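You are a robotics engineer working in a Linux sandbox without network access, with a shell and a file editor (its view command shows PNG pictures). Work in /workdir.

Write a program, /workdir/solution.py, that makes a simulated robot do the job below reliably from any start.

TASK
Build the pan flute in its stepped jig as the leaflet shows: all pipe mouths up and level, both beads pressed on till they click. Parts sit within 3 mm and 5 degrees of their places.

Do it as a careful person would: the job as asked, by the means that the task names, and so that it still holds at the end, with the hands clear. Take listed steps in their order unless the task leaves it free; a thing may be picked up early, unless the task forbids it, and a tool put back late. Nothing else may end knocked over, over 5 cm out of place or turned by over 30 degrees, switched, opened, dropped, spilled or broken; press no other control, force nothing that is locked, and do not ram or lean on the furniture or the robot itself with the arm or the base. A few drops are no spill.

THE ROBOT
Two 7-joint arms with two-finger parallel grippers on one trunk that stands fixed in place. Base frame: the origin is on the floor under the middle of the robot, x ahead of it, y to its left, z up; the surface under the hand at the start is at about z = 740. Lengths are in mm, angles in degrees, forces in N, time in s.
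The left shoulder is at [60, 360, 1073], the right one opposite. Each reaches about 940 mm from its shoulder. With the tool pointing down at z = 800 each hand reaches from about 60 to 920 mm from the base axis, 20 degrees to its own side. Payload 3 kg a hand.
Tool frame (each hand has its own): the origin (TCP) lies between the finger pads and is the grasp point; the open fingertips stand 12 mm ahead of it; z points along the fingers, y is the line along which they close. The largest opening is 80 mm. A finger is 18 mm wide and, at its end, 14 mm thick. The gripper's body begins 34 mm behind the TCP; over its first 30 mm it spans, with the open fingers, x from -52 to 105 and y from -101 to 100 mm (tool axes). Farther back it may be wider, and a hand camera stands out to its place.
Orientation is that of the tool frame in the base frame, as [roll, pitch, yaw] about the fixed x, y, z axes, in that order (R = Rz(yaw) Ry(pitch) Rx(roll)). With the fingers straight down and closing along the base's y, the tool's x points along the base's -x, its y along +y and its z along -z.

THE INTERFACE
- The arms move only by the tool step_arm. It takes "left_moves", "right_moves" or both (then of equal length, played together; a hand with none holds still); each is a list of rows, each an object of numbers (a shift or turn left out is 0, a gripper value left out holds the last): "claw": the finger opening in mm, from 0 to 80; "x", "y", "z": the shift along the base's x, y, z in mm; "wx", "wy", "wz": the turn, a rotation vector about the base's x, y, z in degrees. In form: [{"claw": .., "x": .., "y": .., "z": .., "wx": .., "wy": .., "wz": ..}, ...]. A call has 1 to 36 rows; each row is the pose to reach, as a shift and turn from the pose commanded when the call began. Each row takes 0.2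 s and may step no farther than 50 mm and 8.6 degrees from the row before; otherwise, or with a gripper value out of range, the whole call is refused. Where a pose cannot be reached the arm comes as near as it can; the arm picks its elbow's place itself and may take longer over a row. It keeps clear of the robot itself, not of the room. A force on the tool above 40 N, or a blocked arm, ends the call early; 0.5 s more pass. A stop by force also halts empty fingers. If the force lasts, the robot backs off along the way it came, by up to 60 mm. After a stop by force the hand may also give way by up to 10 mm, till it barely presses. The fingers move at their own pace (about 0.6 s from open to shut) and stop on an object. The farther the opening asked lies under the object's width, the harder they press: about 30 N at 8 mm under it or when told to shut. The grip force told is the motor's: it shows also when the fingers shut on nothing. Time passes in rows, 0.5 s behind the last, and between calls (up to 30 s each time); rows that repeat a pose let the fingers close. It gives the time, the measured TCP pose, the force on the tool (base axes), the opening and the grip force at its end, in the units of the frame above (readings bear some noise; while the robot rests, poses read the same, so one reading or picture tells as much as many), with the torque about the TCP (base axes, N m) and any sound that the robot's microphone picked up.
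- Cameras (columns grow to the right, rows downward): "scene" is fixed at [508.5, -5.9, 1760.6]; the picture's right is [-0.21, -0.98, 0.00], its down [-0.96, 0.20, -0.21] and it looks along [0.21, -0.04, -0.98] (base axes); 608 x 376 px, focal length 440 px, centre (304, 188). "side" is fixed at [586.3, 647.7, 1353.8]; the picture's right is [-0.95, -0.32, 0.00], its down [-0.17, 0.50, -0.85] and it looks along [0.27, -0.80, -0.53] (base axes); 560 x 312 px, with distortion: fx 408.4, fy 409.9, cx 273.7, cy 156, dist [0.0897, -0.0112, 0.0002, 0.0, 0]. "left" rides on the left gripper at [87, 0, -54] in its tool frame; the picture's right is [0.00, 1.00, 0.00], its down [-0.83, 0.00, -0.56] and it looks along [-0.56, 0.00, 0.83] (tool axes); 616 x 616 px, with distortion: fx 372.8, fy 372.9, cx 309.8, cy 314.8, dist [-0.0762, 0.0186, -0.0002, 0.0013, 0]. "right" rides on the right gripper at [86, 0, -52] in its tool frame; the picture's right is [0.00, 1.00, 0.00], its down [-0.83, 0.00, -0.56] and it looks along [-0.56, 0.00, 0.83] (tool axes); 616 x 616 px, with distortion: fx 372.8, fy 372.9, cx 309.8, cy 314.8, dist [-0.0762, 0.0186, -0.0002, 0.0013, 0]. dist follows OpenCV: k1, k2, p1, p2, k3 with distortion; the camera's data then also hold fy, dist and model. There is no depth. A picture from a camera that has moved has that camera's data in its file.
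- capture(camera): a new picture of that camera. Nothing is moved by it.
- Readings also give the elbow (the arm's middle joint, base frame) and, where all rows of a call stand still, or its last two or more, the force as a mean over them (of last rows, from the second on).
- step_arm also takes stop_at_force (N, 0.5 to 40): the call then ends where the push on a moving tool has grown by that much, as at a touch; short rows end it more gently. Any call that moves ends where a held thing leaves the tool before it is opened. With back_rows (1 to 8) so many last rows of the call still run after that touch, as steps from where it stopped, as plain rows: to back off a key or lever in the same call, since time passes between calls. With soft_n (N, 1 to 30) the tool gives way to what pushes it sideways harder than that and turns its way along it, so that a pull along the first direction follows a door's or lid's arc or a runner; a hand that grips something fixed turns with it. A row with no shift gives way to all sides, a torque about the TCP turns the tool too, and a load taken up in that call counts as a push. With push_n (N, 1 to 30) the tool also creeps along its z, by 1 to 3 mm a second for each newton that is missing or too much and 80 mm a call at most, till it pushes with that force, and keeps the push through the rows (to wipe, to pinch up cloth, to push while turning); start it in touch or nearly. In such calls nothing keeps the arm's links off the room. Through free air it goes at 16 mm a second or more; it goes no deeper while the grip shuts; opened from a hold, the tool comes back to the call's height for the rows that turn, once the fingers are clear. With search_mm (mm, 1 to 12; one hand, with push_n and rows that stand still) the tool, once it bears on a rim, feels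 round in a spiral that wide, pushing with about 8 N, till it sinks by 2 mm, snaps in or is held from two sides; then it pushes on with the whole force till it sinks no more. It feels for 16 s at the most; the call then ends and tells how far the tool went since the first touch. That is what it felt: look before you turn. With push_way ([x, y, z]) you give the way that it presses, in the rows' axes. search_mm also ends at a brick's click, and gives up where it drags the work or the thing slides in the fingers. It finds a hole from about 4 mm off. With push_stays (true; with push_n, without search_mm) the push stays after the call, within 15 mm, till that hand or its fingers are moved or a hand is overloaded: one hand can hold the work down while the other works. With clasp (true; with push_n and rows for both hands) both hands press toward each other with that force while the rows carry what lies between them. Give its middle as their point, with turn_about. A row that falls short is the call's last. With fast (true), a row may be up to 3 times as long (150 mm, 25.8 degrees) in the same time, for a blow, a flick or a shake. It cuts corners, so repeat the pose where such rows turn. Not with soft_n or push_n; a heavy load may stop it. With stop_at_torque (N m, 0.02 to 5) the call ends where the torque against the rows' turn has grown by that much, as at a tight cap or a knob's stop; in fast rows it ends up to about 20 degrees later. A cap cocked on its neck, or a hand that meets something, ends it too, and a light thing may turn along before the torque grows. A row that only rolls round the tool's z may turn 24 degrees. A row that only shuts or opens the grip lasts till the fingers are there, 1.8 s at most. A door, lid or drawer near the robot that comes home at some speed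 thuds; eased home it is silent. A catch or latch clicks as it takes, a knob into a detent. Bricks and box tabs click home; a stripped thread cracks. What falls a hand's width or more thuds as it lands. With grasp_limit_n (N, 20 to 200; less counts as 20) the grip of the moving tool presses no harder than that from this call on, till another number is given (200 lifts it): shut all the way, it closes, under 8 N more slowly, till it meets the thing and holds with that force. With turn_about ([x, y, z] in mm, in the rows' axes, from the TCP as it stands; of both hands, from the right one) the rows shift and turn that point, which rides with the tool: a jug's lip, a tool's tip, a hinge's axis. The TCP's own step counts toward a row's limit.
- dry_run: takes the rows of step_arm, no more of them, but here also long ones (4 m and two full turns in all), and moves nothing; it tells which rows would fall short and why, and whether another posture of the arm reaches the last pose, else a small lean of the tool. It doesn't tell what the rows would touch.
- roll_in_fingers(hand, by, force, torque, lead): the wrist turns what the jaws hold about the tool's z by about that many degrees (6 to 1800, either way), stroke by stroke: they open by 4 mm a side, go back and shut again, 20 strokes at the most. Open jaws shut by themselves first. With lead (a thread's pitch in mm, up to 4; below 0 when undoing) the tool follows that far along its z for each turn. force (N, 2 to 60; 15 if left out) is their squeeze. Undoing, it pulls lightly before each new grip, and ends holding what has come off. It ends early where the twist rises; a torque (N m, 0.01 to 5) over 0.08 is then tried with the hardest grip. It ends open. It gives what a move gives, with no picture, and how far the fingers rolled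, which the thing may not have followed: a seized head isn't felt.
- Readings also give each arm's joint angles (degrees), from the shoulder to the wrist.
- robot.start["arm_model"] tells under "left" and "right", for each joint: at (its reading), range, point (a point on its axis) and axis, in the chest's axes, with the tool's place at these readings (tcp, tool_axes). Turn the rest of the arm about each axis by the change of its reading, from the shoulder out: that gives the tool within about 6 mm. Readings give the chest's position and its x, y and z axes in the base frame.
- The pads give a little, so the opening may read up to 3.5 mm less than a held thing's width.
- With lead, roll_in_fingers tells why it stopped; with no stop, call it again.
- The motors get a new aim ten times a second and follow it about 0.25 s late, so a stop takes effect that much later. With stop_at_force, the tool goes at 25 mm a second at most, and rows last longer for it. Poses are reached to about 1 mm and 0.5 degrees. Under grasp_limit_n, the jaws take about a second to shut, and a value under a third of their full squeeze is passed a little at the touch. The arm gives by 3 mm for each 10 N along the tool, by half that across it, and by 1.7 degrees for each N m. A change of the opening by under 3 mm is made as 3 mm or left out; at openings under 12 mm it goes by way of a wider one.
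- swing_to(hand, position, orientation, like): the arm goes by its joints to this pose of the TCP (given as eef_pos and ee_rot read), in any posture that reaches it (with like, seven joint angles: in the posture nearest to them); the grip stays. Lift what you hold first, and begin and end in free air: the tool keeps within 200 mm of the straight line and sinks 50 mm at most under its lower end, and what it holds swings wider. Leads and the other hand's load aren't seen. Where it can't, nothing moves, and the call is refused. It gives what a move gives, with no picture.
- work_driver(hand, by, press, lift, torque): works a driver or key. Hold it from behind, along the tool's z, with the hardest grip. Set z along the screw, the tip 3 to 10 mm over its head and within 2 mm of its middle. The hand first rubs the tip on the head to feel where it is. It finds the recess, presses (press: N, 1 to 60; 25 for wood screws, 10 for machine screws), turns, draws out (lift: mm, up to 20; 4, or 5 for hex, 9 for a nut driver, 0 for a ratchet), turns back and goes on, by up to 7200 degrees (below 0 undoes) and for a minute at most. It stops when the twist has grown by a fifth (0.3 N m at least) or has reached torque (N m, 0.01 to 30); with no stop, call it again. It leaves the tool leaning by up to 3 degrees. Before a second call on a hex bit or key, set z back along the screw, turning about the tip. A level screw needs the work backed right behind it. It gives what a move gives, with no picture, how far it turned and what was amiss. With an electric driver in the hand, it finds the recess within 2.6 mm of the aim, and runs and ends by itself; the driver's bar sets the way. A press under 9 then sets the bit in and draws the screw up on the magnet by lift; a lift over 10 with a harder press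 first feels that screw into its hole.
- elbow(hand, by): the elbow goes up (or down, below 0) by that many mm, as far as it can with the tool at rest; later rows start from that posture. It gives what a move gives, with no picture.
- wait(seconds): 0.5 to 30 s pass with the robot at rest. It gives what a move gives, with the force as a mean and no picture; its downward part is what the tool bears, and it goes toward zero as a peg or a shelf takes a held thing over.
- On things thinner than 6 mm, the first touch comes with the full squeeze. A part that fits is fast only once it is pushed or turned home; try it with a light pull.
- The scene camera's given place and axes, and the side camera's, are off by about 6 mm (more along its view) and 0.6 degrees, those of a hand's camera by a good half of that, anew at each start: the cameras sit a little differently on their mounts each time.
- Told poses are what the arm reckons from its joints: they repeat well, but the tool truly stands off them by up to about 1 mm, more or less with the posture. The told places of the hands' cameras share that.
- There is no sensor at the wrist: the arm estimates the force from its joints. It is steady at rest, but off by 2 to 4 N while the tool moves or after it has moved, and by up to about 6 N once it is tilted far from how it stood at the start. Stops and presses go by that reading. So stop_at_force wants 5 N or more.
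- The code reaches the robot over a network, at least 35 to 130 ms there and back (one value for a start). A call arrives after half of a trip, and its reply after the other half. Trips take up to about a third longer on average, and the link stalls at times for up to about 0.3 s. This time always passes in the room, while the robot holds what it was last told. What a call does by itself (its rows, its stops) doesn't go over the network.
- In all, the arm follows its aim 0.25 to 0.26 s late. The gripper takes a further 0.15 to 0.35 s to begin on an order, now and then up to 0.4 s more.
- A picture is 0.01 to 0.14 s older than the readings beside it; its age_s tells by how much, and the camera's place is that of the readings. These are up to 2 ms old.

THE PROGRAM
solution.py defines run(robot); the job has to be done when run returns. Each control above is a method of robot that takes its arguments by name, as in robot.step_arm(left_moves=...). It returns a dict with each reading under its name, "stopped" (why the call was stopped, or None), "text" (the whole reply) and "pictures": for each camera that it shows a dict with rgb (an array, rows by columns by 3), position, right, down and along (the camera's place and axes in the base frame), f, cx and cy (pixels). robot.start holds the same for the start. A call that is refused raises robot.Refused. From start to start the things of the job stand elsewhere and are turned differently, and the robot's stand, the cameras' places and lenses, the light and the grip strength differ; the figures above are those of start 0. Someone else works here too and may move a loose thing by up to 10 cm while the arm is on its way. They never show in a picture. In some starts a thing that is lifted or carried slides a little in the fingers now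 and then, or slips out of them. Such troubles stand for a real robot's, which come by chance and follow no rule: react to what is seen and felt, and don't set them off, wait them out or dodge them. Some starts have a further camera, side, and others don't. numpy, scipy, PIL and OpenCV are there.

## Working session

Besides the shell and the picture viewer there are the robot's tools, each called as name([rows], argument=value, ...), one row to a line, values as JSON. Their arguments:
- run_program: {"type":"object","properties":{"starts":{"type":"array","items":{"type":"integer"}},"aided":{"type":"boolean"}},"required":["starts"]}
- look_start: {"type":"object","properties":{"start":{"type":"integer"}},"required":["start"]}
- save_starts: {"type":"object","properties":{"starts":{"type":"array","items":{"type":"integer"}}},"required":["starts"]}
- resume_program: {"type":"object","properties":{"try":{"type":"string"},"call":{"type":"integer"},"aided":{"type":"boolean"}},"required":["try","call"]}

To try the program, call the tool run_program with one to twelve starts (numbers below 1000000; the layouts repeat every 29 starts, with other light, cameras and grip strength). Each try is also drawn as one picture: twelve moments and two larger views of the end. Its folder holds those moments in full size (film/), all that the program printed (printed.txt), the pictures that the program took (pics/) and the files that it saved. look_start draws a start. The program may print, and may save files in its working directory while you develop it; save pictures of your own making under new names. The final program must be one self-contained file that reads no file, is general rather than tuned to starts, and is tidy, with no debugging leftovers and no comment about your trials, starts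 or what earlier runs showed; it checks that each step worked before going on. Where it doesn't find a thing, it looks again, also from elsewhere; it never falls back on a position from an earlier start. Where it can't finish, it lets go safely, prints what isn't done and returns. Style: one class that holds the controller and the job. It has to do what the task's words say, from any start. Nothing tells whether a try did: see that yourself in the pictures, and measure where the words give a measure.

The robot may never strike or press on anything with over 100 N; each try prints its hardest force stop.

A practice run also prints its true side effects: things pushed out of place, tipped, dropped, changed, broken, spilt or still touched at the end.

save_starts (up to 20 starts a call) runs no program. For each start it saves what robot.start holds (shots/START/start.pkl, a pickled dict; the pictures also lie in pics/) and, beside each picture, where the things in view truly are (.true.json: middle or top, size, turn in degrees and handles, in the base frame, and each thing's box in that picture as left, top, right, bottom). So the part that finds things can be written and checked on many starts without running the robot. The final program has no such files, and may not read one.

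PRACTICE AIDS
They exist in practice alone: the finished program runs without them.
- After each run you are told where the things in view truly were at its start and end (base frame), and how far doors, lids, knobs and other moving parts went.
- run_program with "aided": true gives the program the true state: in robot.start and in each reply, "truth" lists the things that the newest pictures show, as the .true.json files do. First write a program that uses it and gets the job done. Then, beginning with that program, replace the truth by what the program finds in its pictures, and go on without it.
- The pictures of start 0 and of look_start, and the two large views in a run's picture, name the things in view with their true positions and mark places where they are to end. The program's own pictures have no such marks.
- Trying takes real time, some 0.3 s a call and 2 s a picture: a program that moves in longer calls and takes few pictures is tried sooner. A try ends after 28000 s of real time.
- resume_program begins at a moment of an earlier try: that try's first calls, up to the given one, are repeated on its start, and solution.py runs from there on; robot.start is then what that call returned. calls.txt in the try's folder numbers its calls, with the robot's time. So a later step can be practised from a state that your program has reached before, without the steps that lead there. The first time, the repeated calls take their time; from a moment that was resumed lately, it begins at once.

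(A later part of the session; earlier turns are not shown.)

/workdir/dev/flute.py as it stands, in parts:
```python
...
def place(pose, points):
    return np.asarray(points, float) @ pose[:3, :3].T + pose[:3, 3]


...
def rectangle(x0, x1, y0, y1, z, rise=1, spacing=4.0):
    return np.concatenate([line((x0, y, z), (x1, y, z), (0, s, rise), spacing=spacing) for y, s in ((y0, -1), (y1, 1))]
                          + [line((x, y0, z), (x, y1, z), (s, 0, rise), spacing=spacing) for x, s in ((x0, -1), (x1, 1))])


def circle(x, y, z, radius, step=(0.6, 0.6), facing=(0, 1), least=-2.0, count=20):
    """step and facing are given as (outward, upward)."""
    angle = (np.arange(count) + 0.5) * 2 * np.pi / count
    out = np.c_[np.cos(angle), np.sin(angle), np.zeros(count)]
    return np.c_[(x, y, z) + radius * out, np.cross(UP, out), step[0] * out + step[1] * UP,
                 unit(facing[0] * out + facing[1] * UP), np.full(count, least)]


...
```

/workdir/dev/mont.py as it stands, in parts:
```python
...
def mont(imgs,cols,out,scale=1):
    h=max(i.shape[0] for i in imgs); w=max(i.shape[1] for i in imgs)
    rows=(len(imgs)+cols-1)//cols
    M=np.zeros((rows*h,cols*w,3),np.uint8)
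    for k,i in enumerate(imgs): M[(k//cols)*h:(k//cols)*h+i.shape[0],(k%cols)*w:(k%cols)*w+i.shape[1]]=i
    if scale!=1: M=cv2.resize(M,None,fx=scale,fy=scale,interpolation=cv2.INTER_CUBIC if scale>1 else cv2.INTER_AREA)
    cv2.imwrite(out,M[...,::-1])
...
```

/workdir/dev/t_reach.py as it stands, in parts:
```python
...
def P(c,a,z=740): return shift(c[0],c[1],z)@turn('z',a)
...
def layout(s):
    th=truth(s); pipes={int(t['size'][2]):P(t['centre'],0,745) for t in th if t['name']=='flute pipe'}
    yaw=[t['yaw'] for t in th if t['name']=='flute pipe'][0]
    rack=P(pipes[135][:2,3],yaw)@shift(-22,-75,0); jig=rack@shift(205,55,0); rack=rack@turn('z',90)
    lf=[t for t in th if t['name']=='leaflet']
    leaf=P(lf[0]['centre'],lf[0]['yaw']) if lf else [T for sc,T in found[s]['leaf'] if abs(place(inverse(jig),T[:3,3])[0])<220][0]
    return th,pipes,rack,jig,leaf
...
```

```bash
cd /workdir; cat dev/src/30_edges.py dev/src/40_search.py dev/src/50_arm.py
```

```text
# ---------------------------------------------------------------- fitting shapes to pictures

def make_view(picture):
    """A picture with its lens, its told place and its gradients."""
    axes = Rotation.from_matrix(np.array([picture['right'], picture['down'], picture['along']]).T).as_matrix()
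    rgb = np.asarray(picture['rgb'], np.float32)
    smooth = cv2.GaussianBlur(rgb, (0, 0), 0.7)
    return SimpleNamespace(
        rgb=rgb, pose=frame(picture['position'], axes), solids=[], tint=None,
        focal=np.array([picture['f'], picture.get('fy', picture['f'])]),
        centre=np.array([picture['cx'], picture['cy']]), dist=np.array(picture.get('dist', np.zeros(5)), float),
        along_u=cv2.Scharr(smooth, -1, 1, 0, scale=1 / 32), along_v=cv2.Scharr(smooth, -1, 0, 1, scale=1 / 32))


def project(view, points):
    """Pixels of points in the base frame; those behind or far beside the camera land outside the picture."""
    local = (points - view.pose[:3, 3]) @ view.pose[:3, :3]
    x, y = local[..., 0] / np.maximum(local[..., 2], 1e-3), local[..., 1] / np.maximum(local[..., 2], 1e-3)
    r2 = np.minimum(x * x + y * y, 2.5)
    k1, k2, p1, p2, k3 = view.dist
    radial = 1 + r2 * (k1 + r2 * (k2 + r2 * k3))
    bent = np.stack([x * radial + 2 * p1 * x * y + p2 * (r2 + 2 * x * x),
                     y * radial + p1 * (r2 + 2 * y * y) + 2 * p2 * x * y], -1)
    return np.where((r2 < 2.5)[..., None], bent * view.focal + view.centre, -1e3)


def in_picture(view, pixels, border=4):
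    return ((pixels > border) & (pixels < np.array(view.rgb.shape[1::-1]) - 1 - border)).all(-1)


def sample(image, pixels):
    return cv2.remap(image, pixels.astype(np.float32), None, cv2.INTER_LINEAR, borderMode=cv2.BORDER_REPLICATE)


def outline(shape, eye):
    """The shape's edge samples as seen from the eye (in the shape's frame), with the flanks of its round parts."""
    rows = [shape.edges]
    for x, y, radius, z0, z1 in shape.flanks:
        way = eye[:2] - (x, y)
        if np.hypot(*way) > 1.3 * radius:
            for side in (-1, 1):
                angle = np.arctan2(way[1], way[0]) + side * np.arccos(radius / np.hypot(*way))
                out = np.array([np.cos(angle), np.sin(angle), 0])
                foot = (x, y, 0) + radius * out
                rows.append(line(foot + (0, 0, z0), foot + (0, 0, z1), out, spacing=shape.spacing))
    edges = np.concatenate(rows)
    sight = unit(eye - edges[:, :3])
    return edges[(sight * edges[:, 9:12]).sum(1) >= edges[:, 12]]


def edge_evidence(view, shape, pose, others, spread):
    """Looks across each visible edge of the shape for steps in colour, as far as the pose may be off."""
    eye = view.pose[:3, 3]
    edges = outline(shape, place(inverse(pose), eye))
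    points = place(pose, edges[:, :3])
    pixels = project(view, points)
    tangent = project(view, place(pose, edges[:, :3] + 0.1 * edges[:, 3:6])) - pixels
    seen = in_picture(view, pixels) & (np.linalg.norm(tangent, axis=1) > 5 / np.linalg.norm(points - eye, axis=1))
    seen[seen] = ~hidden(moved(shape.solids, pose) + others + view.solids,
                         place(pose, edges[seen, :3] + edges[seen, 6:9]), eye)
    if seen.sum() < 4:
        return None
    edges, pixels, tangent = edges[seen], pixels[seen], unit(tangent[seen])
    normal = tangent[:, ::-1] * (1, -1)
    slope = np.stack([((project(view, place(pose @ from_twist(0.01 * e), edges[:, :3])) - pixels) * normal).sum(1) / 0.01
                      for e in np.eye(6)], 1)
    reach = int(np.clip(2.5 * np.linalg.norm(slope * spread, axis=1).max() + 4, 5, 60))
    steps = np.arange(-reach, reach + 0.25, 0.5)
    track = pixels[:, None] + steps[None, :, None] * normal[:, None]
    du, dv = (sum(sample(g, track + k * tangent[:, None]) for k in (-1.2, 0, 1.2)) / 3 for g in (view.along_u, view.along_v))
    across = np.linalg.norm(du * normal[:, :1, None] + dv * normal[:, 1:, None], axis=2)
    askew = np.linalg.norm(du * tangent[:, :1, None] + dv * tangent[:, 1:, None], axis=2)
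    before, here, after = across[:, :-2], across[:, 1:-1], across[:, 2:]
    clean = np.maximum(here - 1.5 * askew[:, 1:-1] - 1.5, 0)
    strength = np.where((here > before) & (here >= after) & in_picture(view, track[:, 1:-1], 2), clean / (clean + 9), 0)
    offset = steps[1:-1] + 0.25 * (after - before) / np.maximum(2 * here - before - after, 1e-6)
    best = np.argsort(-strength, axis=1)[:, :8]
    pad = ((0, 0), (0, 8 - best.shape[1]))
    return SimpleNamespace(slope=slope, pixels=pixels, normal=normal, edges=edges,
                           offset=np.pad(np.take_along_axis(offset, best, 1), pad),
                           strength=np.pad(np.take_along_axis(strength, best, 1), pad))


def settle(evidence, twist, prior, spread, widths):
    """Pulls the edges onto the nearest colour steps. Gives the twist, its score and its information matrix."""
    slope, offset, strength = evidence
    for width in widths:
        miss = offset - (slope @ twist)[:, None]
        pull = strength * np.exp(-0.5 * (miss / width) ** 2)
        total = pull.sum(1)
        weight = total / (total + 0.15) * strength.max(1) / (EDGE_NOISE ** 2 + 0.3 * width ** 2)
        information = slope.T @ (slope * weight[:, None])
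        aim = (pull * miss).sum(1) / (total + 1e-9)
        twist = twist + np.linalg.solve(information + np.diag(spread ** -2.0),
                                        slope.T @ (weight * aim) + (prior - twist) / spread ** 2)
    return twist, pull.max(1).sum() - 0.5 * (((twist - prior) / spread) ** 2).sum(), information


def fit(views, shape, guess, spread, others=()):
    """The pose near the guess (spread: mm and degrees, in the shape's axes) at which the shape's edges best match."""
    spread, others, pose = np.array(spread, float), list(others), guess
    result = SimpleNamespace(pose=guess, support=0.0, count=0, information=np.zeros((6, 6)))
    for stage in range(3):
        found = [edge_evidence(v, shape, pose, others, spread * (stage == 0)) for v in views]
        found = [e for e in found if e is not None]
        if not found:
            return result
        evidence = [np.concatenate([getattr(e, key) for e in found]) for key in ('slope', 'offset', 'strength')]
        slope, offset, strength = evidence
        prior = to_twist(inverse(pose) @ guess)
        if stage == 0:
            width = np.clip(np.sqrt(((slope * spread) ** 2).sum(1).mean()) / 5, 1.0, 3.0)
            table = (strength[:, None] * np.exp(-0.5 * ((offset[:, None] - np.arange(-64, 65)[:, None]) / width) ** 2)).max(2)
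            trials = np.r_[np.zeros((1, 6)), np.random.default_rng(0).normal(size=(3000, 6))] * spread
            scores = table[np.arange(len(slope)), np.clip(np.rint(trials @ slope.T).astype(int) + 64, 0, 128)].sum(1)
            starts, widths = trials[np.r_[0, np.argsort(-scores)[:10]]], np.geomspace(1.3 * width, 0.9, 8)
        else:
            starts, widths = np.zeros((1, 6)), np.geomspace(1.2, 0.7, 5)
        twist, _, information = max((settle(evidence, t, prior, spread, widths) for t in starts), key=lambda r: r[1])
        pose = pose @ from_twist(twist)
    hit = (strength * (abs(offset - (slope @ twist)[:, None]) < 1.2)).max(1)
    return SimpleNamespace(pose=pose, support=float(np.minimum(hit / 0.35, 1).mean()), count=len(hit), information=information)


# ---------------------------------------------------------------- searching pictures by colour

def log_colours(rgb):
    logs = np.log(rgb + 8.0)
    return np.stack([logs.mean(-1), logs[..., 0] - logs[..., 1], logs[..., 2] - logs[..., 1]], -1)


def tint(view):
    """The picture's colours against those of the table top in it."""
    if view.tint is None:
        colours = log_colours(cv2.GaussianBlur(view.rgb, (0, 0), 0.8))
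        pixels = colours[::4, ::4].reshape(-1, 3)
        pixels = pixels[pixels[:, 0] > np.percentile(pixels[:, 0], 25)]
        wood = np.array([0.31, -0.36])
        for width in (0.12, 0.1, 0.08, 0.06, 0.05, 0.05):
            weight = np.exp(-0.5 * (((pixels[:, 1:] - wood) / width) ** 2).sum(1)) + 1e-12
            wood = weight @ pixels[:, 1:] / weight.sum()
        view.tint = (colours - np.r_[weight @ pixels[:, 0] / weight.sum(), wood]).astype(np.float32)
    return view.tint


def likeness(colours, name):
    wanted = np.array(COLOURS[name], np.float32)
    return 1 / (1 + (((colours - wanted[:3]) / wanted[3:]) ** 2).sum(-1) / 6) ** 2


def search(views, marks, centre, radius, yaws, cell=3.0, others=(), base=TABLE, count=1):
    """Slides the marks over the table around the centre. Gives the best places as (score up to 1, pose)."""
    extent = int(max(np.hypot(*points[:, :2].T).max() for _, _, points in marks) / cell) + 2
    size = 2 * int(radius / cell) + 1
    line_of_cells = (np.arange(size + 2 * extent) - size // 2 - extent) * cell
    ground = np.stack(np.meshgrid(line_of_cells + centre[0], line_of_cells + centre[1], indexing='ij'), -1)
    layers = {}
    for z in {round(z) for _, _, points in marks for z in points[:, 2]}:
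        cells = np.concatenate([ground, np.full(ground.shape[:2] + (1,), base + z)], -1)
        names = {name for name, _, points in marks if (points[:, 2].round() == z).any()}
        sums, seen_by = dict.fromkeys(names, 0.0), 0.0
        for view in views:
            pixels = project(view, cells)
            seen = in_picture(view, pixels, 1)
            seen[seen] = ~hidden(list(others) + view.solids, cells[seen], view.pose[:3, 3])
            colours, seen_by = sample(tint(view), pixels), seen_by + seen
            for name in names:
                sums[name] = sums[name] + seen * likeness(colours, name)
        for name in names:
            layers[name, z] = np.where(seen_by > 0, sums[name] / np.maximum(seen_by, 1), 0.25).astype(np.float32)
    best, best_yaw = np.full((size, size), -9.0, np.float32), np.zeros((size, size))
    for yaw in yaws:
        score = np.zeros((size, size), np.float32)
        for name, weight, points in marks:
            for (i, j), z in zip(np.rint(place(turn('z', yaw), points)[:, :2] / cell).astype(int) + extent, points[:, 2]):
                score += np.float32(weight / len(points)) * layers[name, round(z)][i:i + size, j:j + size]
        best_yaw[score > best] = yaw
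        best = np.maximum(best, score)
    best /= sum(weight for _, weight, _ in marks if weight > 0)
    places, inner = [], ground[extent:extent + size, extent:extent + size]
    for _ in range(count):
        at = np.unravel_index(best.argmax(), best.shape)
        places.append((float(best[at]), shift(*inner[at], base) @ turn('z', best_yaw[at])))
        best[np.linalg.norm(inner - inner[at], axis=-1) < max(16, 0.7 * extent * cell)] = -9
    return places


# ---------------------------------------------------------------- the arm's geometry

def tool_axes(yaw, tilt=0.0):
    """Fingers down, camera looking toward yaw; a positive tilt points the fingers that way too."""
    return turn('z', yaw) @ turn('y', -tilt) @ np.diag([-1.0, 1.0, -1.0, 1.0])


def chain(arm, joints):
    """For rows of joint angles: each joint's point and axis, and the tool's pose."""
    axes, origin = np.tile(np.eye(3), (len(joints), 1, 1)), np.zeros((len(joints), 3))
    points, ways = [], []
    for k in range(7):
        points.append(axes @ arm.points[k] + origin)
        ways.append(axes @ arm.axes[k])
        cross = np.cross(np.eye(3), arm.axes[k])
        angle = np.radians(joints[:, k] - arm.at[k])[:, None, None]
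        axes = axes @ (np.eye(3) + np.sin(angle) * cross + (1 - np.cos(angle)) * cross @ cross)
        origin = points[k] - axes @ arm.points[k]
    link = np.tile(np.eye(4), (len(joints), 1, 1))
    link[:, :3, :3], link[:, :3, 3] = axes, origin
    return np.stack(points, 1), np.stack(ways, 1), link @ arm.tool


def solve_joints(arm, poses):
    """Joint angles with the elbow up for each pose, and a cost of that posture (infinite where out of reach)."""
    poses = np.reshape(poses, (-1, 4, 4))
    joints = np.tile(REST, (len(poses), 1))
    out = poses[:, :2, 3] - arm.points[0][:2]
    joints[:, 0] = np.degrees(np.arctan2(out[:, 1], out[:, 0])) * arm.axes[0][2]
    _, ways, tool = chain(arm, joints)
    spin = np.arctan2((np.cross(tool[:, :3, 1], poses[:, :3, 1]) * ways[:, 6]).sum(1), (tool[:, :3, 1] * poses[:, :3, 1]).sum(1))
    middle = arm.limits[6].mean()
    joints[:, 6] = middle + wrap(np.degrees(spin) - middle)
    for step in range(22):
        points, ways, tool = chain(arm, joints)
        error = np.c_[poses[:, :3, 3] - tool[:, :3, 3],
                      200 * Rotation.from_matrix(poses[:, :3, :3] @ tool[:, :3, :3].transpose(0, 2, 1)).as_rotvec()]
        jacobian = np.concatenate([np.cross(ways, tool[:, None, :3, 3] - points), 200 * ways], 2)
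        drift = np.radians(REST - joints) * (0.1, 0, 0.3, 0, 0.1, 0, 0) * (step < 14)
        wanted = error - (drift[:, None] @ jacobian)[:, 0]
        damping = 4 + 0.05 * (error ** 2).sum(1)[:, None, None]
        change = jacobian @ np.linalg.solve(jacobian.transpose(0, 2, 1) @ jacobian + damping * np.eye(6), wanted[..., None])
        joints = joints + np.clip(np.degrees(change[..., 0] + drift), -20, 20)
        joints[:, 3] = np.maximum(joints[:, 3], STRETCHED)
    room = np.minimum(joints - arm.limits[:, 0], arm.limits[:, 1] - joints)
    room[:, 3] = arm.limits[3, 1] - joints[:, 3]
    cost = (np.maximum(35 - room, 0) ** 2).sum(1) / 200 + np.maximum(62 - joints[:, 3], 0) ** 2 / 150
    cost += (joints[:, 4] / 80) ** 2 + ((joints[:, 6] - middle) / 250) ** 2
    return joints, np.where((np.linalg.norm(error, axis=1) < 0.5) & (room.min(1) > 6), cost, np.inf)


def link_points(arm, joints):
    """Points along the middle of the upper arm, the forearm and the wrist."""
    knots = chain(arm, joints[None])[0][0, [1, 3, 5, 6]]
    return np.concatenate([np.linspace(a, b, n) for a, b, n in zip(knots, knots[1:], (6, 10, 3))])


@lru_cache(maxsize=None)
def hand_skin(gap):
    """Points on the fingers, and on the rest of the hand."""
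    solids = hand_solids(gap)
    return skin(solids[:6], 5.0), np.r_[skin(solids[6:-2], 11.0), skin(solids[-2:], 24.0)]


def gap_to(solids, points, far=30.0):
    """The least distance between the points and the solids, if under far."""
    low, high = points.min(0) - far, points.max(0) + far
    best = far
    for s in solids:
        span = abs(s.pose[:3, :3]) @ s.half
        if (s.pose[:3, 3] + span > low).all() and (s.pose[:3, 3] - span < high).all():
            near = points[(abs(points - s.pose[:3, 3]) < span + best).all(1)]
            if len(near):
                best = min(best, distance_to([s], near).min())
    return best


def crowding(arm, pose, joints, gap, solids):
    """A cost for how near the hand and the arm come to the solids and the table; infinite where they would touch."""
    fingers, body = (place(pose, points) for points in hand_skin(gap))
    if fingers[:, 2].min() < TABLE + 1.2:
        return np.inf
    cost = 0.0
    for room, least, easy in ((lambda: gap_to(solids, fingers, 6), 1.8, 6),
                              (lambda: min(gap_to(solids, body, 14), body[:, 2].min() - TABLE), 3.5, 14),
                              (lambda: gap_to(solids, link_points(arm, joints), 100), 72, 100)):
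        free = room()
        if free < least:
            return np.inf
        cost += 2 * ((easy - free) / (easy - least)) ** 2 * (free < easy)
    return cost


def cheapest(arm, poses, costs, gap, solids, bound=np.inf):
    """The cost and the index of the best of the poses that the arm reaches freely, if it costs less than the bound."""
    joints, posture = solve_joints(arm, poses)
    costs, best = costs + posture, None
    for k in np.argsort(costs):
        if costs[k] >= bound:
            break
        total = costs[k] + crowding(arm, poses[k], joints[k], gap, solids)
        if total < bound:
            bound, best = total, k
    return (np.inf, None) if best is None else (bound, best)


def make_arm(start, name):
    model = start['arm_model'][name]
    chest = frame(start['chest position'], np.array(start['chest axes']).T)
    tool = frame(model['tcp'], Rotation.from_matrix(np.array(model['tool_axes']).T).as_matrix())
    return SimpleNamespace(name=name, at=np.array(model['at']), limits=np.array(model['range']), tool=chest @ tool,
                           points=place(chest, model['point']), axes=unit(np.array(model['axis']) @ chest[:3, :3].T))
```

```bash
cd /workdir; cat dev/t_reach.py; cat dev/xlib.py; cat solution.py; cat dev/tl.py dev/mont.py dev/crop.py; cat dev/summ.txt | head -70
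```

```text
import sys;sys.path.insert(0,'dev')
from flute import *; from tl import *; import time
J,PB,UB,BD,RK,LF=jig_shape(),bar_shape(1),bar_shape(0),bead_shape(),rack_shape(),leaflet_shape()
found=pickle.load(open('dev/found.pkl','rb'))
def P(c,a,z=740): return shift(c[0],c[1],z)@turn('z',a)
def low(t): return 12*np.cos(np.radians(t))+9*abs(np.sin(np.radians(t)))
def plan(arms,cls,syms,src,dst,rises,g0,g1,obs,own):
    best=(np.inf,None)
    for arm in arms:
      for c,(G,gc) in cls.items():
        if gc>=best[0]: continue
        if gap_to(own,place(G,hand_skin(g0)[1]))<4: continue
        a=np.array([src@S@G for S in syms]); ca,ka=cheapest(arm,a,np.zeros(len(a)),g0,obs,best[0]-gc)
        if ka is None: continue
        if dst is None: best=(gc+ca,(arm.name,c,round(heading(a[ka]@turn('y',180)))));continue
        b=np.array([shift(z=r)@dst@S@G for r in rises for S in syms]); cb,kb=cheapest(arm,b,np.repeat(np.array(rises)*.4,len(syms)),g1,obs,best[0]-gc-ca)
        if kb is None: continue
        best=(gc+ca+cb,(arm.name[0],c,rises[kb//len(syms)]))
    return f'{best[0]:.1f}{best[1]}'.replace(' ','').replace("'",'')
def layout(s):
    th=truth(s); pipes={int(t['size'][2]):P(t['centre'],0,745) for t in th if t['name']=='flute pipe'}
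    yaw=[t['yaw'] for t in th if t['name']=='flute pipe'][0]
    rack=P(pipes[135][:2,3],yaw)@shift(-22,-75,0); jig=rack@shift(205,55,0); rack=rack@turn('z',90)
    lf=[t for t in th if t['name']=='leaflet']
    leaf=P(lf[0]['centre'],lf[0]['yaw']) if lf else [T for sc,T in found[s]['leaf'] if abs(place(inverse(jig),T[:3,3])[0])<220][0]
    return th,pipes,rack,jig,leaf
if __name__=='__main__':
  for s in map(int,sys.argv[1:]):
    t0=time.time(); st=start(s); arms=[make_arm(st,h) for h in('left','right')]
    th,pipes,rack,jig,leaf=layout(s)
    g=lambda n:[P(t['centre'],t['yaw']) for t in th if n in t['name']]
    parts=[[PB,g('pegged')[0],jig@shift(z=92)]]+[[pipe_shape(L,'red'),pipes[L],jig@shift(x,0,155-L)] for L,x in zip(PIPE_LENGTHS,HOLES)]+[[UB,g('upper')[0],jig@shift(z=120)]]+[[BD,b,jig@shift(x,0,134)] for b,x in zip(g('bead'),PEGS)]
    o=[]
    for k,(sh,src,dst) in enumerate(parts):
        obs=moved(J.solids,jig)+moved(RK.solids,rack)+moved(LF.solids,leaf)+[x for j,p in enumerate(parts) if j!=k for x in moved(p[0].solids,p[2] if j<k else p[1])]
        tilts=sorted((0,-10,-20,-30,-40,-48,10,20,30),key=abs)
        if k in(0,8):
            cls={(t,x):(shift(x,0,low(t)+2)@tool_axes(0,t),abs(t)/15+(x/35)**2) for t in tilts for x in(0,-25,25,-50,50)}
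            o.append(plan(arms,cls,[np.eye(4),turn('z',180)],src,dst,(0,4) if k==0 else (0,6,12),44,35,obs,sh.solids))
        elif k<8:
            L=PIPE_LENGTHS[k-1]; cls={(t,d):(shift(0,0,L-d)@tool_axes(0,t),abs(t)/15+(10-d)/4) for t in tilts for d in(10,3)}
            o.append(plan(arms,cls,[turn('z',a) for a in range(0,360,15)],src,dst,(0,4,9),30,23,obs,sh.solids))
        else:
            cls={t:(shift(0,0,low(t)+2)@tool_axes(0,t),abs(t)/15) for t in tilts}
            sy=[turn('z',a) for a in range(0,360,15)]
            r=plan(arms,cls,sy,src,dst,(0,),34,26,obs,sh.solids)
            o.append(r if 'inf' not in r else 'pick:'+plan(arms,cls,sy,src,None,(0,),34,26,obs,sh.solids))
    print(s,jig[:2,3].round(),place(inverse(jig),leaf[:3,3])[:2].round(),'B',o[0],o[8],'P',*o[1:8],'b',*o[9:],round(time.time()-t0),flush=True)
import numpy as np, pickle, time
from scipy.spatial.transform import Rotation as Rot
R0=np.diag([-1.,1,-1])
def Rz(a): return Rot.from_euler('z',a,degrees=True).as_matrix()
def Ry(a): return Rot.from_euler('y',a,degrees=True).as_matrix()
def ori(yaw,tilt=0): return Rz(yaw)@Ry(-tilt)@R0
class X:
    def __init__(s,robot):
        s.r=robot; s.last=robot.start; s.shots=[]
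        s.cmd={h:s.pose(h) for h in('left','right')}
    def pose(s,h):
        return np.array(s.last[h+'_eef_pos']),Rot.from_euler('xyz',s.last[h+'_ee_rot'],degrees=True).as_matrix()
    def move(s,h,p,R=None,claw=None,step=40,hold=1,**kw):
        p0,Ra=s.cmd[h]; p=np.array(p,float); R=Ra if R is None else R
        w=Rot.from_matrix(R@Ra.T).as_rotvec(degrees=True); d=p-p0
        n=int(max(1,np.ceil(np.linalg.norm(d)/step),np.ceil(np.linalg.norm(w)/8)))
        rows=[]
        for i in list(range(1,n+1))+[n]*hold:
            a=i/n; row=dict(zip(('x','y','z','wx','wy','wz'),map(float,np.r_[d*a,w*a])))
            if claw is not None: row['claw']=claw
            rows.append(row)
        t=time.time()
        s.last=s.r.step_arm(**{h+'_moves':rows},**kw)
        s.cmd[h]=(p,R)
        q,Q=s.pose(h)
        print('move',h,p.round(1),'err',(q-p).round(1),Rot.from_matrix(Q@R.T).as_rotvec(degrees=True).round(2),'F',s.last[h+'_wrist_force'],s.last[h+'_joint angles'],s.last['stopped'],list(s.last.get('pictures',{})),'t',s.last['clock'],round(time.time()-t,1))
        if s.last['stopped']: s.cmd[h]=(q,Q)
        return s.last
    def snap(s,h,tag=''):
        t=time.time()
        r=s.r.capture(camera=h)
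        s.shots.append(dict(tag=tag,cam=h,pic=r['pictures'][h],r={k:v for k,v in r.items() if k!='pictures'}))
        print('snap',len(s.shots)-1,tag,round(time.time()-t,1))
        return r
    def view(s,h,target,dist,yaw,tilt=0,tag=''):
        R=ori(yaw,tilt); cam=np.array(target)-R@np.array([-.56,0,.83])*dist
        s.move(h,cam-R@np.array([86,0,-53.]),R,hold=3); return s.snap(h,tag)
    def save(s): pickle.dump(s.shots,open('shots.pkl','wb'))
import sys,os
sys.path.insert(0,'/workdir/dev')
from xlib import *
def look(x,h,cam,target,up,tag):
    a=np.array(target,float)-cam; a/=np.linalg.norm(a)
    r=np.cross(np.array(up,float),a); r/=np.linalg.norm(r); d=np.cross(a,r)
    Ct=np.array([[0,1,0],[-.829,0,-.559],[-.559,0,.829]]).T
    R=np.array([r,d,a]).T@Ct.T
    R=Rot.from_matrix(R).as_matrix()
    x.move(h,np.array(cam)-R@np.array([86,0,-53.]),R,hold=3); x.snap(h,tag)
def dry(x,h,p,R):
    p0,Ra=x.cmd[h]; w=Rot.from_matrix(R@Ra.T).as_rotvec(degrees=True); d=np.array(p)-p0
    rows=[dict(zip(('x','y','z','wx','wy','wz'),map(float,np.r_[d*a,w*a]))) for a in (.5,1)]
    r=x.r.dry_run(**{h+'_moves':rows}); print('DRY',p,{k:v for k,v in r.items() if k!='pictures'})
def run(robot):
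    x=X(robot)
    dry(x,'left',[800,360,760],ori(0))
    dry(x,'left',[870,360,760],ori(0))
    dry(x,'left',[910,118,752],ori(-16,45))
    x.move('right',[500,-60,1050],ori(0),claw=30)
    x.move('left',[500,330,1050],ori(0))
    look(x,'left',[500,260,1130],[500,-60,1130],[0,0,1],'side')
    x.move('right',[500,-30,1050],ori(-45),hold=3);x.snap('left')
    x.move('right',[500,-30,1050],ori(-90),hold=3);x.snap('left')
    x.move('right',[500,-30,1050],ori(0),hold=3);x.snap('left');x.snap('right')
    x.move('right',[500,-30,1050],ori(90),hold=3,claw=0);x.snap('left');x.snap('right')
    x.move('right',[500,90,1130],ori(90),hold=3,claw=30);x.snap('left');x.snap('right')
    x.move('right',[500,60,1130],ori(45),hold=3,claw=30);x.snap('left')
    x.move('right',[500,40,1130],ori(0),hold=3,claw=30);x.snap('left')
    x.move('right',[500,-250,1100],ori(0))
    x.move('left',[500,330,1050],ori(0))
    # table contact at several tilts
    for yaw,tilt,z in [(0,0,775),(0,-20,775),(0,-35,780),(0,-45,785),(0,-55,790),(0,-65,800),(0,-45,800),(0,10,790),(0,20,800),(0,30,810)]:
        x.move('right',[590,-250,900],ori(yaw,tilt))
        x.move('right',[590,-250,z],ori(yaw,tilt),hold=3)
        x.move('right',[590,-250,742],step=2 if z<800 else 2.2,stop_at_force=6)
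        print('TOUCH',tilt,x.last['right_eef_pos'],x.last['right_moment'],x.last['text'][:200].split('clock')[0])
        x.move('right',[590,-250,900])
    x.save()
import json,glob,pickle,sys,numpy as np
def truth(s):
    th={}
    for f in glob.glob(f'/workdir/shots/{s}/pics/*.true.json'):
        for t in json.load(open(f))['things']:
            th[(t['name'],tuple(t.get('centre',[])))]=t
    return list(th.values())
def start(s): return pickle.load(open(f'/workdir/shots/{s}/start.pkl','rb'))
import sys,pickle,numpy as np,cv2
def mont(imgs,cols,out,scale=1):
    h=max(i.shape[0] for i in imgs); w=max(i.shape[1] for i in imgs)
    rows=(len(imgs)+cols-1)//cols
    M=np.zeros((rows*h,cols*w,3),np.uint8)
    for k,i in enumerate(imgs): M[(k//cols)*h:(k//cols)*h+i.shape[0],(k%cols)*w:(k%cols)*w+i.shape[1]]=i
    if scale!=1: M=cv2.resize(M,None,fx=scale,fy=scale,interpolation=cv2.INTER_CUBIC if scale>1 else cv2.INTER_AREA)
    cv2.imwrite(out,M[...,::-1])
if __name__=='__main__':
    S=pickle.load(open(sys.argv[1],'rb'))
    idx=[int(a) for a in sys.argv[3].split(',')]
    mont([np.ascontiguousarray(S[i]['pic']['rgb']) for i in idx],int(sys.argv[4]),sys.argv[2],float(sys.argv[5]) if len(sys.argv)>5 else 1)
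import cv2,numpy as np
def crop(img,x0,y0,w,h,s,gamma=1.0):
    a=img[y0:y0+h,x0:x0+w]
    a=(255*(a/255.)**gamma).astype(np.uint8)
    a=cv2.resize(a,None,fx=s,fy=s,interpolation=cv2.INTER_CUBIC)
    for x in range((x0+19)//20*20,x0+w,20):
        X=int((x-x0+.5)*s); cv2.line(a,(X,0),(X,6),(0,255,255),1); cv2.putText(a,str(x),(X-10,18),0,.35,(0,255,255),1)
    for y in range((y0+19)//20*20,y0+h,20):
        Y=int((y-y0+.5)*s); cv2.line(a,(0,Y),(6,Y),(0,255,255),1); cv2.putText(a,str(y),(8,Y+4),0,.35,(0,255,255),1)
    return a
== 0 ['scene', 'right', 'left', 'side'] [512.9, 212.3, 1050.9] [595.7, -243.3, 1106.7] [179.9, -0.1, 179.9] [-0.0, 0.2, 1072.9]
    flute pipe (635.0, 98.0, 805.0) [16.0, 16.0, 120.0] -90.0 0 [745.0, 865.0]
    flute pipe (660.0, 142.0, 795.0) [16.0, 16.0, 100.0] -90.0 0 [745.0, 845.0]
    flute pipe (685.0, 98.0, 785.0) [16.0, 16.0, 80.0] -90.0 0 [745.0, 825.0]
    flute pipe (710.0, 142.0, 780.0) [16.0, 16.0, 71.0] -90.0 0 [745.0, 816.0]
    flute pipe (735.0, 98.0, 790.0) [16.0, 16.0, 90.0] -90.0 0 [745.0, 835.0]
    flute pipe (760.0, 142.0, 798.0) [16.0, 16.0, 107.0] -90.0 0 [745.0, 852.0]
    flute pipe (785.0, 98.0, 812.0) [16.0, 16.0, 135.0] -90.0 0 [745.0, 880.0]
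    locking bead (656.0, -24.0, 749.0) [19.0, 19.0, 17.0] 157.0 0 [740.0, 757.0]
    locking bead (910.0, 118.0, 749.0) [19.0, 19.0, 17.0] 25.0 0 [740.0, 757.0]
    pegged flute bar (719.0, -247.0, 767.0) [208.0, 28.0, 54.0] -2.0 0 [740.0, 794.0]
    upper flute bar (827.0, -349.0, 747.0) [208.0, 28.0, 14.0] -8.0 0 [740.0, 754.0]
    other: ['teal gift box front wall', 'teal gift box inner wall', 'teal gift box left front ear', 'teal gift box left side', 'teal gift box wall top']
== 1 ['scene', 'right', 'left', 'side'] [547.4, 350.2, 1031.3] [659.9, -200.6, 1077.1] [-180.0, -0.1, -179.9] [-0.0, 0.0, 1073.1]
    flute pipe (635.0, 148.0, 805.0) [16.0, 16.0, 120.0] -90.0 0 [745.0, 865.0]
    flute pipe (660.0, 192.0, 795.0) [16.0, 16.0, 100.0] -90.0 0 [745.0, 845.0]
    flute pipe (685.0, 148.0, 785.0) [16.0, 16.0, 80.0] -90.0 0 [745.0, 825.0]
    flute pipe (710.0, 192.0, 780.0) [16.0, 16.0, 71.0] -90.0 0 [745.0, 816.0]
    flute pipe (735.0, 148.0, 790.0) [16.0, 16.0, 90.0] -90.0 0 [745.0, 835.0]
    flute pipe (760.0, 192.0, 798.0) [16.0, 16.0, 107.0] -90.0 0 [745.0, 852.0]
    flute pipe (785.0, 148.0, 812.0) [16.0, 16.0, 135.0] -90.0 0 [745.0, 880.0]
    locking bead (624.0, -51.0, 749.0) [19.0, 19.0, 17.0] 125.0 0 [740.0, 757.0]
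    locking bead (671.0, -92.0, 749.0) [19.0, 19.0, 17.0] 146.0 0 [740.0, 757.0]
    pegged flute bar (672.0, -205.0, 767.0) [208.0, 28.0, 54.0] 0.0 0 [740.0, 794.0]
    upper flute bar (770.0, -269.0, 747.0) [208.0, 28.0, 14.0] -177.0 0 [740.0, 754.0]
    other: ['teal gift box front wall', 'teal gift box inner wall', 'teal gift box left front ear', 'teal gift box left side', 'teal gift box wall top']
== 2 ['scene', 'right', 'left', 'side'] [546.8, 154.3, 1124.0] [498.6, -187.6, 1024.9] [-180.0, 0.0, 180.0] [-0.1, 0.0, 1072.9]
    flute pipe (635.0, 48.0, 805.0) [16.0, 16.0, 120.0] -90.0 0 [745.0, 865.0]
    flute pipe (660.0, 92.0, 795.0) [16.0, 16.0, 100.0] -90.0 0 [745.0, 845.0]
    flute pipe (685.0, 48.0, 785.0) [16.0, 16.0, 80.0] -90.0 0 [745.0, 825.0]
    flute pipe (710.0, 92.0, 780.0) [16.0, 16.0, 71.0] -90.0 0 [745.0, 816.0]
    flute pipe (735.0, 48.0, 790.0) [16.0, 16.0, 90.0] -90.0 0 [745.0, 835.0]
    flute pipe (760.0, 92.0, 798.0) [16.0, 16.0, 107.0] -90.0 0 [745.0, 852.0]
    flute pipe (785.0, 48.0, 812.0) [16.0, 16.0, 135.0] -90.0 0 [745.0, 880.0]
    locking bead (658.0, -77.0, 749.0) [19.0, 19.0, 17.0] -22.0 0 [740.0, 757.0]
    locking bead (690.0, -155.0, 749.0) [19.0, 19.0, 17.0] -169.0 0 [740.0, 757.0]
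    pegged flute bar (588.0, -242.0, 767.0) [208.0, 28.0, 54.0] -102.0 0 [740.0, 794.0]
    upper flute bar (767.0, -328.0, 747.0) [208.0, 28.0, 14.0] 47.0 0 [740.0, 754.0]
    other: ['teal gift box front wall', 'teal gift box inner wall', 'teal gift box left front ear', 'teal gift box wall top']
== 3 ['scene', 'right', 'left', 'side'] [514.7, 336.3, 1122.2] [580.4, -110.9, 1039.9] [-180.0, 0.0, -180.0] [-0.0, 0.0, 1072.9]
    flute pipe (635.0, 148.0, 805.0) [16.0, 16.0, 120.0] -90.0 0 [745.0, 865.0]
    flute pipe (660.0, 192.0, 795.0) [16.0, 16.0, 100.0] -90.0 0 [745.0, 845.0]
    flute pipe (685.0, 148.0, 785.0) [16.0, 16.0, 80.0] -90.0 0 [745.0, 825.0]
    flute pipe (710.0, 192.0, 780.0) [16.0, 16.0, 71.0] -90.0 0 [745.0, 816.0]
    flute pipe (735.0, 148.0, 790.0) [16.0, 16.0, 90.0] -90.0 0 [745.0, 835.0]
    flute pipe (760.0, 192.0, 798.0) [16.0, 16.0, 107.0] -90.0 0 [745.0, 852.0]
    flute pipe (785.0, 148.0, 812.0) [16.0, 16.0, 135.0] -90.0 0 [745.0, 880.0]
    locking bead (816.0, 98.0, 749.0) [19.0, 19.0, 17.0] -89.0 0 [740.0, 757.0]
    locking bead (837.0, -61.0, 749.0) [19.0, 19.0, 17.0] 9.0 0 [740.0, 757.0]
    pegged flute bar (626.0, 35.0, 767.0) [208.0, 28.0, 54.0] -36.0 0 [740.0, 794.0]
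    upper flute bar (745.0, -251.0, 747.0) [208.0, 28.0, 14.0] 161.0 0 [740.0, 754.0]
    other: ['teal gift box front wall', 'teal gift box inner wall', 'teal gift box left front ear', 'teal gift box left side', 'teal gift box wall top']
== 4 ['scene', 'right', 'left', 'side'] [545.6, 168.8, 1042.1] [480.5, -288.3, 1127.6] [180.0, 0.0, 180.0] [0.1, -0.1, 1073.1]
    flute pipe (698.0, -85.0, 812.0) [16.0, 16.0, 135.0] -180.0 0 [745.0, 880.0]
    flute pipe (698.0, -35.0, 790.0) [16.0, 16.0, 90.0] 180.0 0 [745.0, 835.0]
    flute pipe (698.0, 15.0, 785.0) [16.0, 16.0, 80.0] 180.0 0 [745.0, 825.0]
    flute pipe (698.0, 65.0, 805.0) [16.0, 16.0, 120.0] 180.0 0 [745.0, 865.0]
    flute pipe (742.0, -60.0, 798.0) [16.0, 16.0, 107.0] 180.0 0 [745.0, 852.0]
    flute pipe (742.0, -10.0, 780.0) [16.0, 16.0, 71.0] 180.0 0 [745.0, 816.0]
    flute pipe (742.0, 40.0, 795.0) [16.0, 16.0, 100.0] 180.0 0 [745.0, 845.0]
    locking bead (390.0, 86.0, 749.0) [19.0, 19.0, 17.0] -65.0 0 [740.0, 757.0]
    locking bead (595.0, 80.0, 749.0) [19.0, 19.0, 17.0] -51.0 0 [740.0, 757.0]
    pegged flute bar (359.0, -63.0, 767.0) [208.0, 28.0, 54.0] -93.0 0 [740.0, 794.0]
    upper flute bar (271.0, -44.0, 747.0) [208.0, 28.0, 14.0] -91.0 0 [740.0, 754.0]
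    other: ['leaflet']
== 5 ['scene', 'right', 'left', 'side'] [528.6, 157.7, 1067.5] [534.8, -226.9, 1087.3] [180.0, 0.0, -180.0] [-0.1, 0.1, 1073.1]
    flute pipe (698.0, -85.0, 812.0) [16.0, 16.0, 135.0] 180.0 0 [745.0, 880.0]
    flute pipe (698.0, -35.0, 790.0) [16.0, 16.0, 90.0] 180.0 0 [745.0, 835.0]
    flute pipe (698.0, 15.0, 785.0) [16.0, 16.0, 80.0] 180.0 0 [745.0, 825.0]
    flute pipe (698.0, 65.0, 805.0) [16.0, 16.0, 120.0] 180.0 0 [745.0, 865.0]
```

View /workdir/start0/pics/000_scene.png

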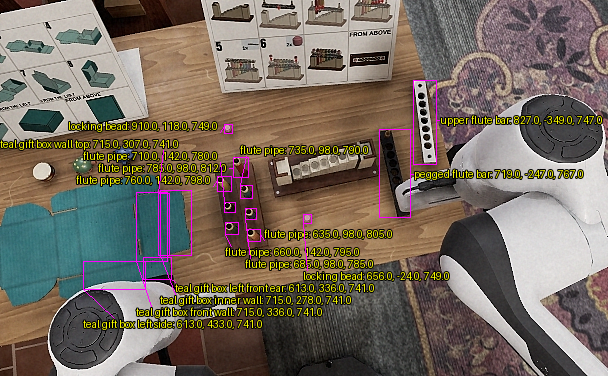

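View /workdir/start0/pics/000_left.png

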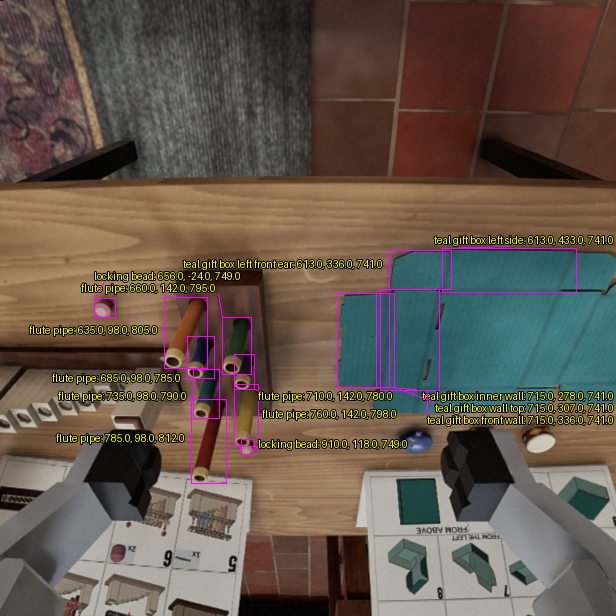

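```bash
cd /workdir; cat > dev/t_lay.py <<'E'
import sys;sys.path.insert(0,'dev')
from t_reach import *
imgs=[]
for s in range(29):
    th,pipes,rack,jig,leaf=layout(s)
    im=np.full((420,420,3),255,np.uint8)
    def px(p): return np.c_[210-p[:,1]/2.6,420-(p[:,0]-100)/2.6].round().astype(np.int32)
    def rect(T,a,b,c):
        cv2.fillPoly(im,[px(place(T,[(-a,-b,0),(a,-b,0),(a,b,0),(-a,b,0)]))],c)
    rect(jig,124,44.5,(200,160,100)); rect(rack,98,44,(120,60,30)); rect(leaf,210,97,(210,210,210))
    for t in th:
        T=P(t['centre'],t['yaw']) if 'centre' in t else None
        if 'pegged' in t['name']: rect(T,104,14,(0,0,0))
        if 'upper' in t['name']: rect(T,104,14,(90,140,255))
        if 'bead' in t['name']: cv2.circle(im,tuple(px(T[None,:3,3])[0]),4,(255,0,160),-1)
    for y in(360,-360): cv2.circle(im,tuple(px(np.array([[60,y,0]]))[0]),int(798/2.6),(0,200,0),1)
    cv2.putText(im,str(s),(5,20),0,.7,(0,0,0),2); cv2.rectangle(im,(0,0),(419,419),(0,0,0))
    imgs.append(im)
from mont import mont
mont(imgs,6,'v/lay.png',0.75)
E
python dev/t_lay.py; python dev/mont.py runs/004_start4/shots.pkl v/m.png 0,3,5,7,9,11 3 0.9
```

```text
Traceback (most recent call last):
  File "/workdir/dev/t_lay.py", line 12, in <module>
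    T=P(t['centre'],t['yaw']) if 'centre' in t else None
                    ~^^^^^^^
KeyError: 'yaw'
```

View /workdir/v/lay.png

```text
The path /workdir/v/lay.png does not exist. Please provide a valid path.
```

View /workdir/v/m.png

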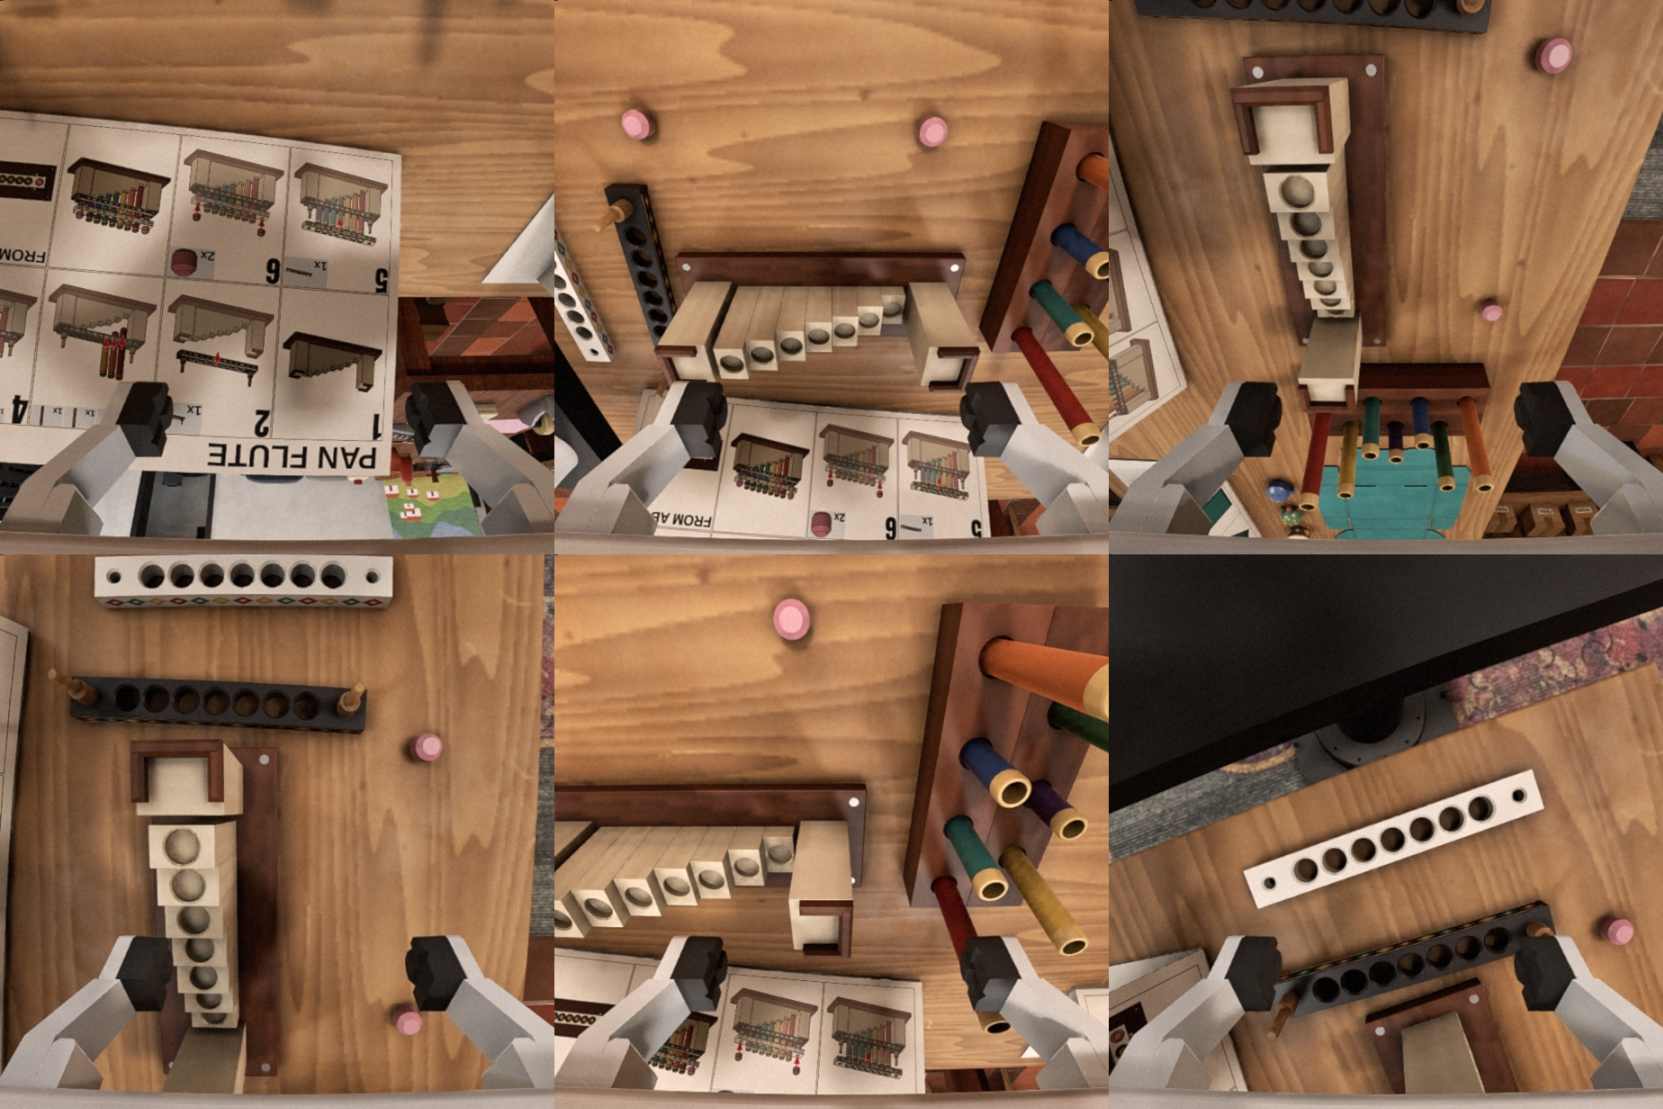

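```bash
cd /workdir; sed -i "s/if 'centre' in t else None/if 'yaw' in t else None/" dev/t_lay.py; python dev/t_lay.py
```

```text
(no output)
```

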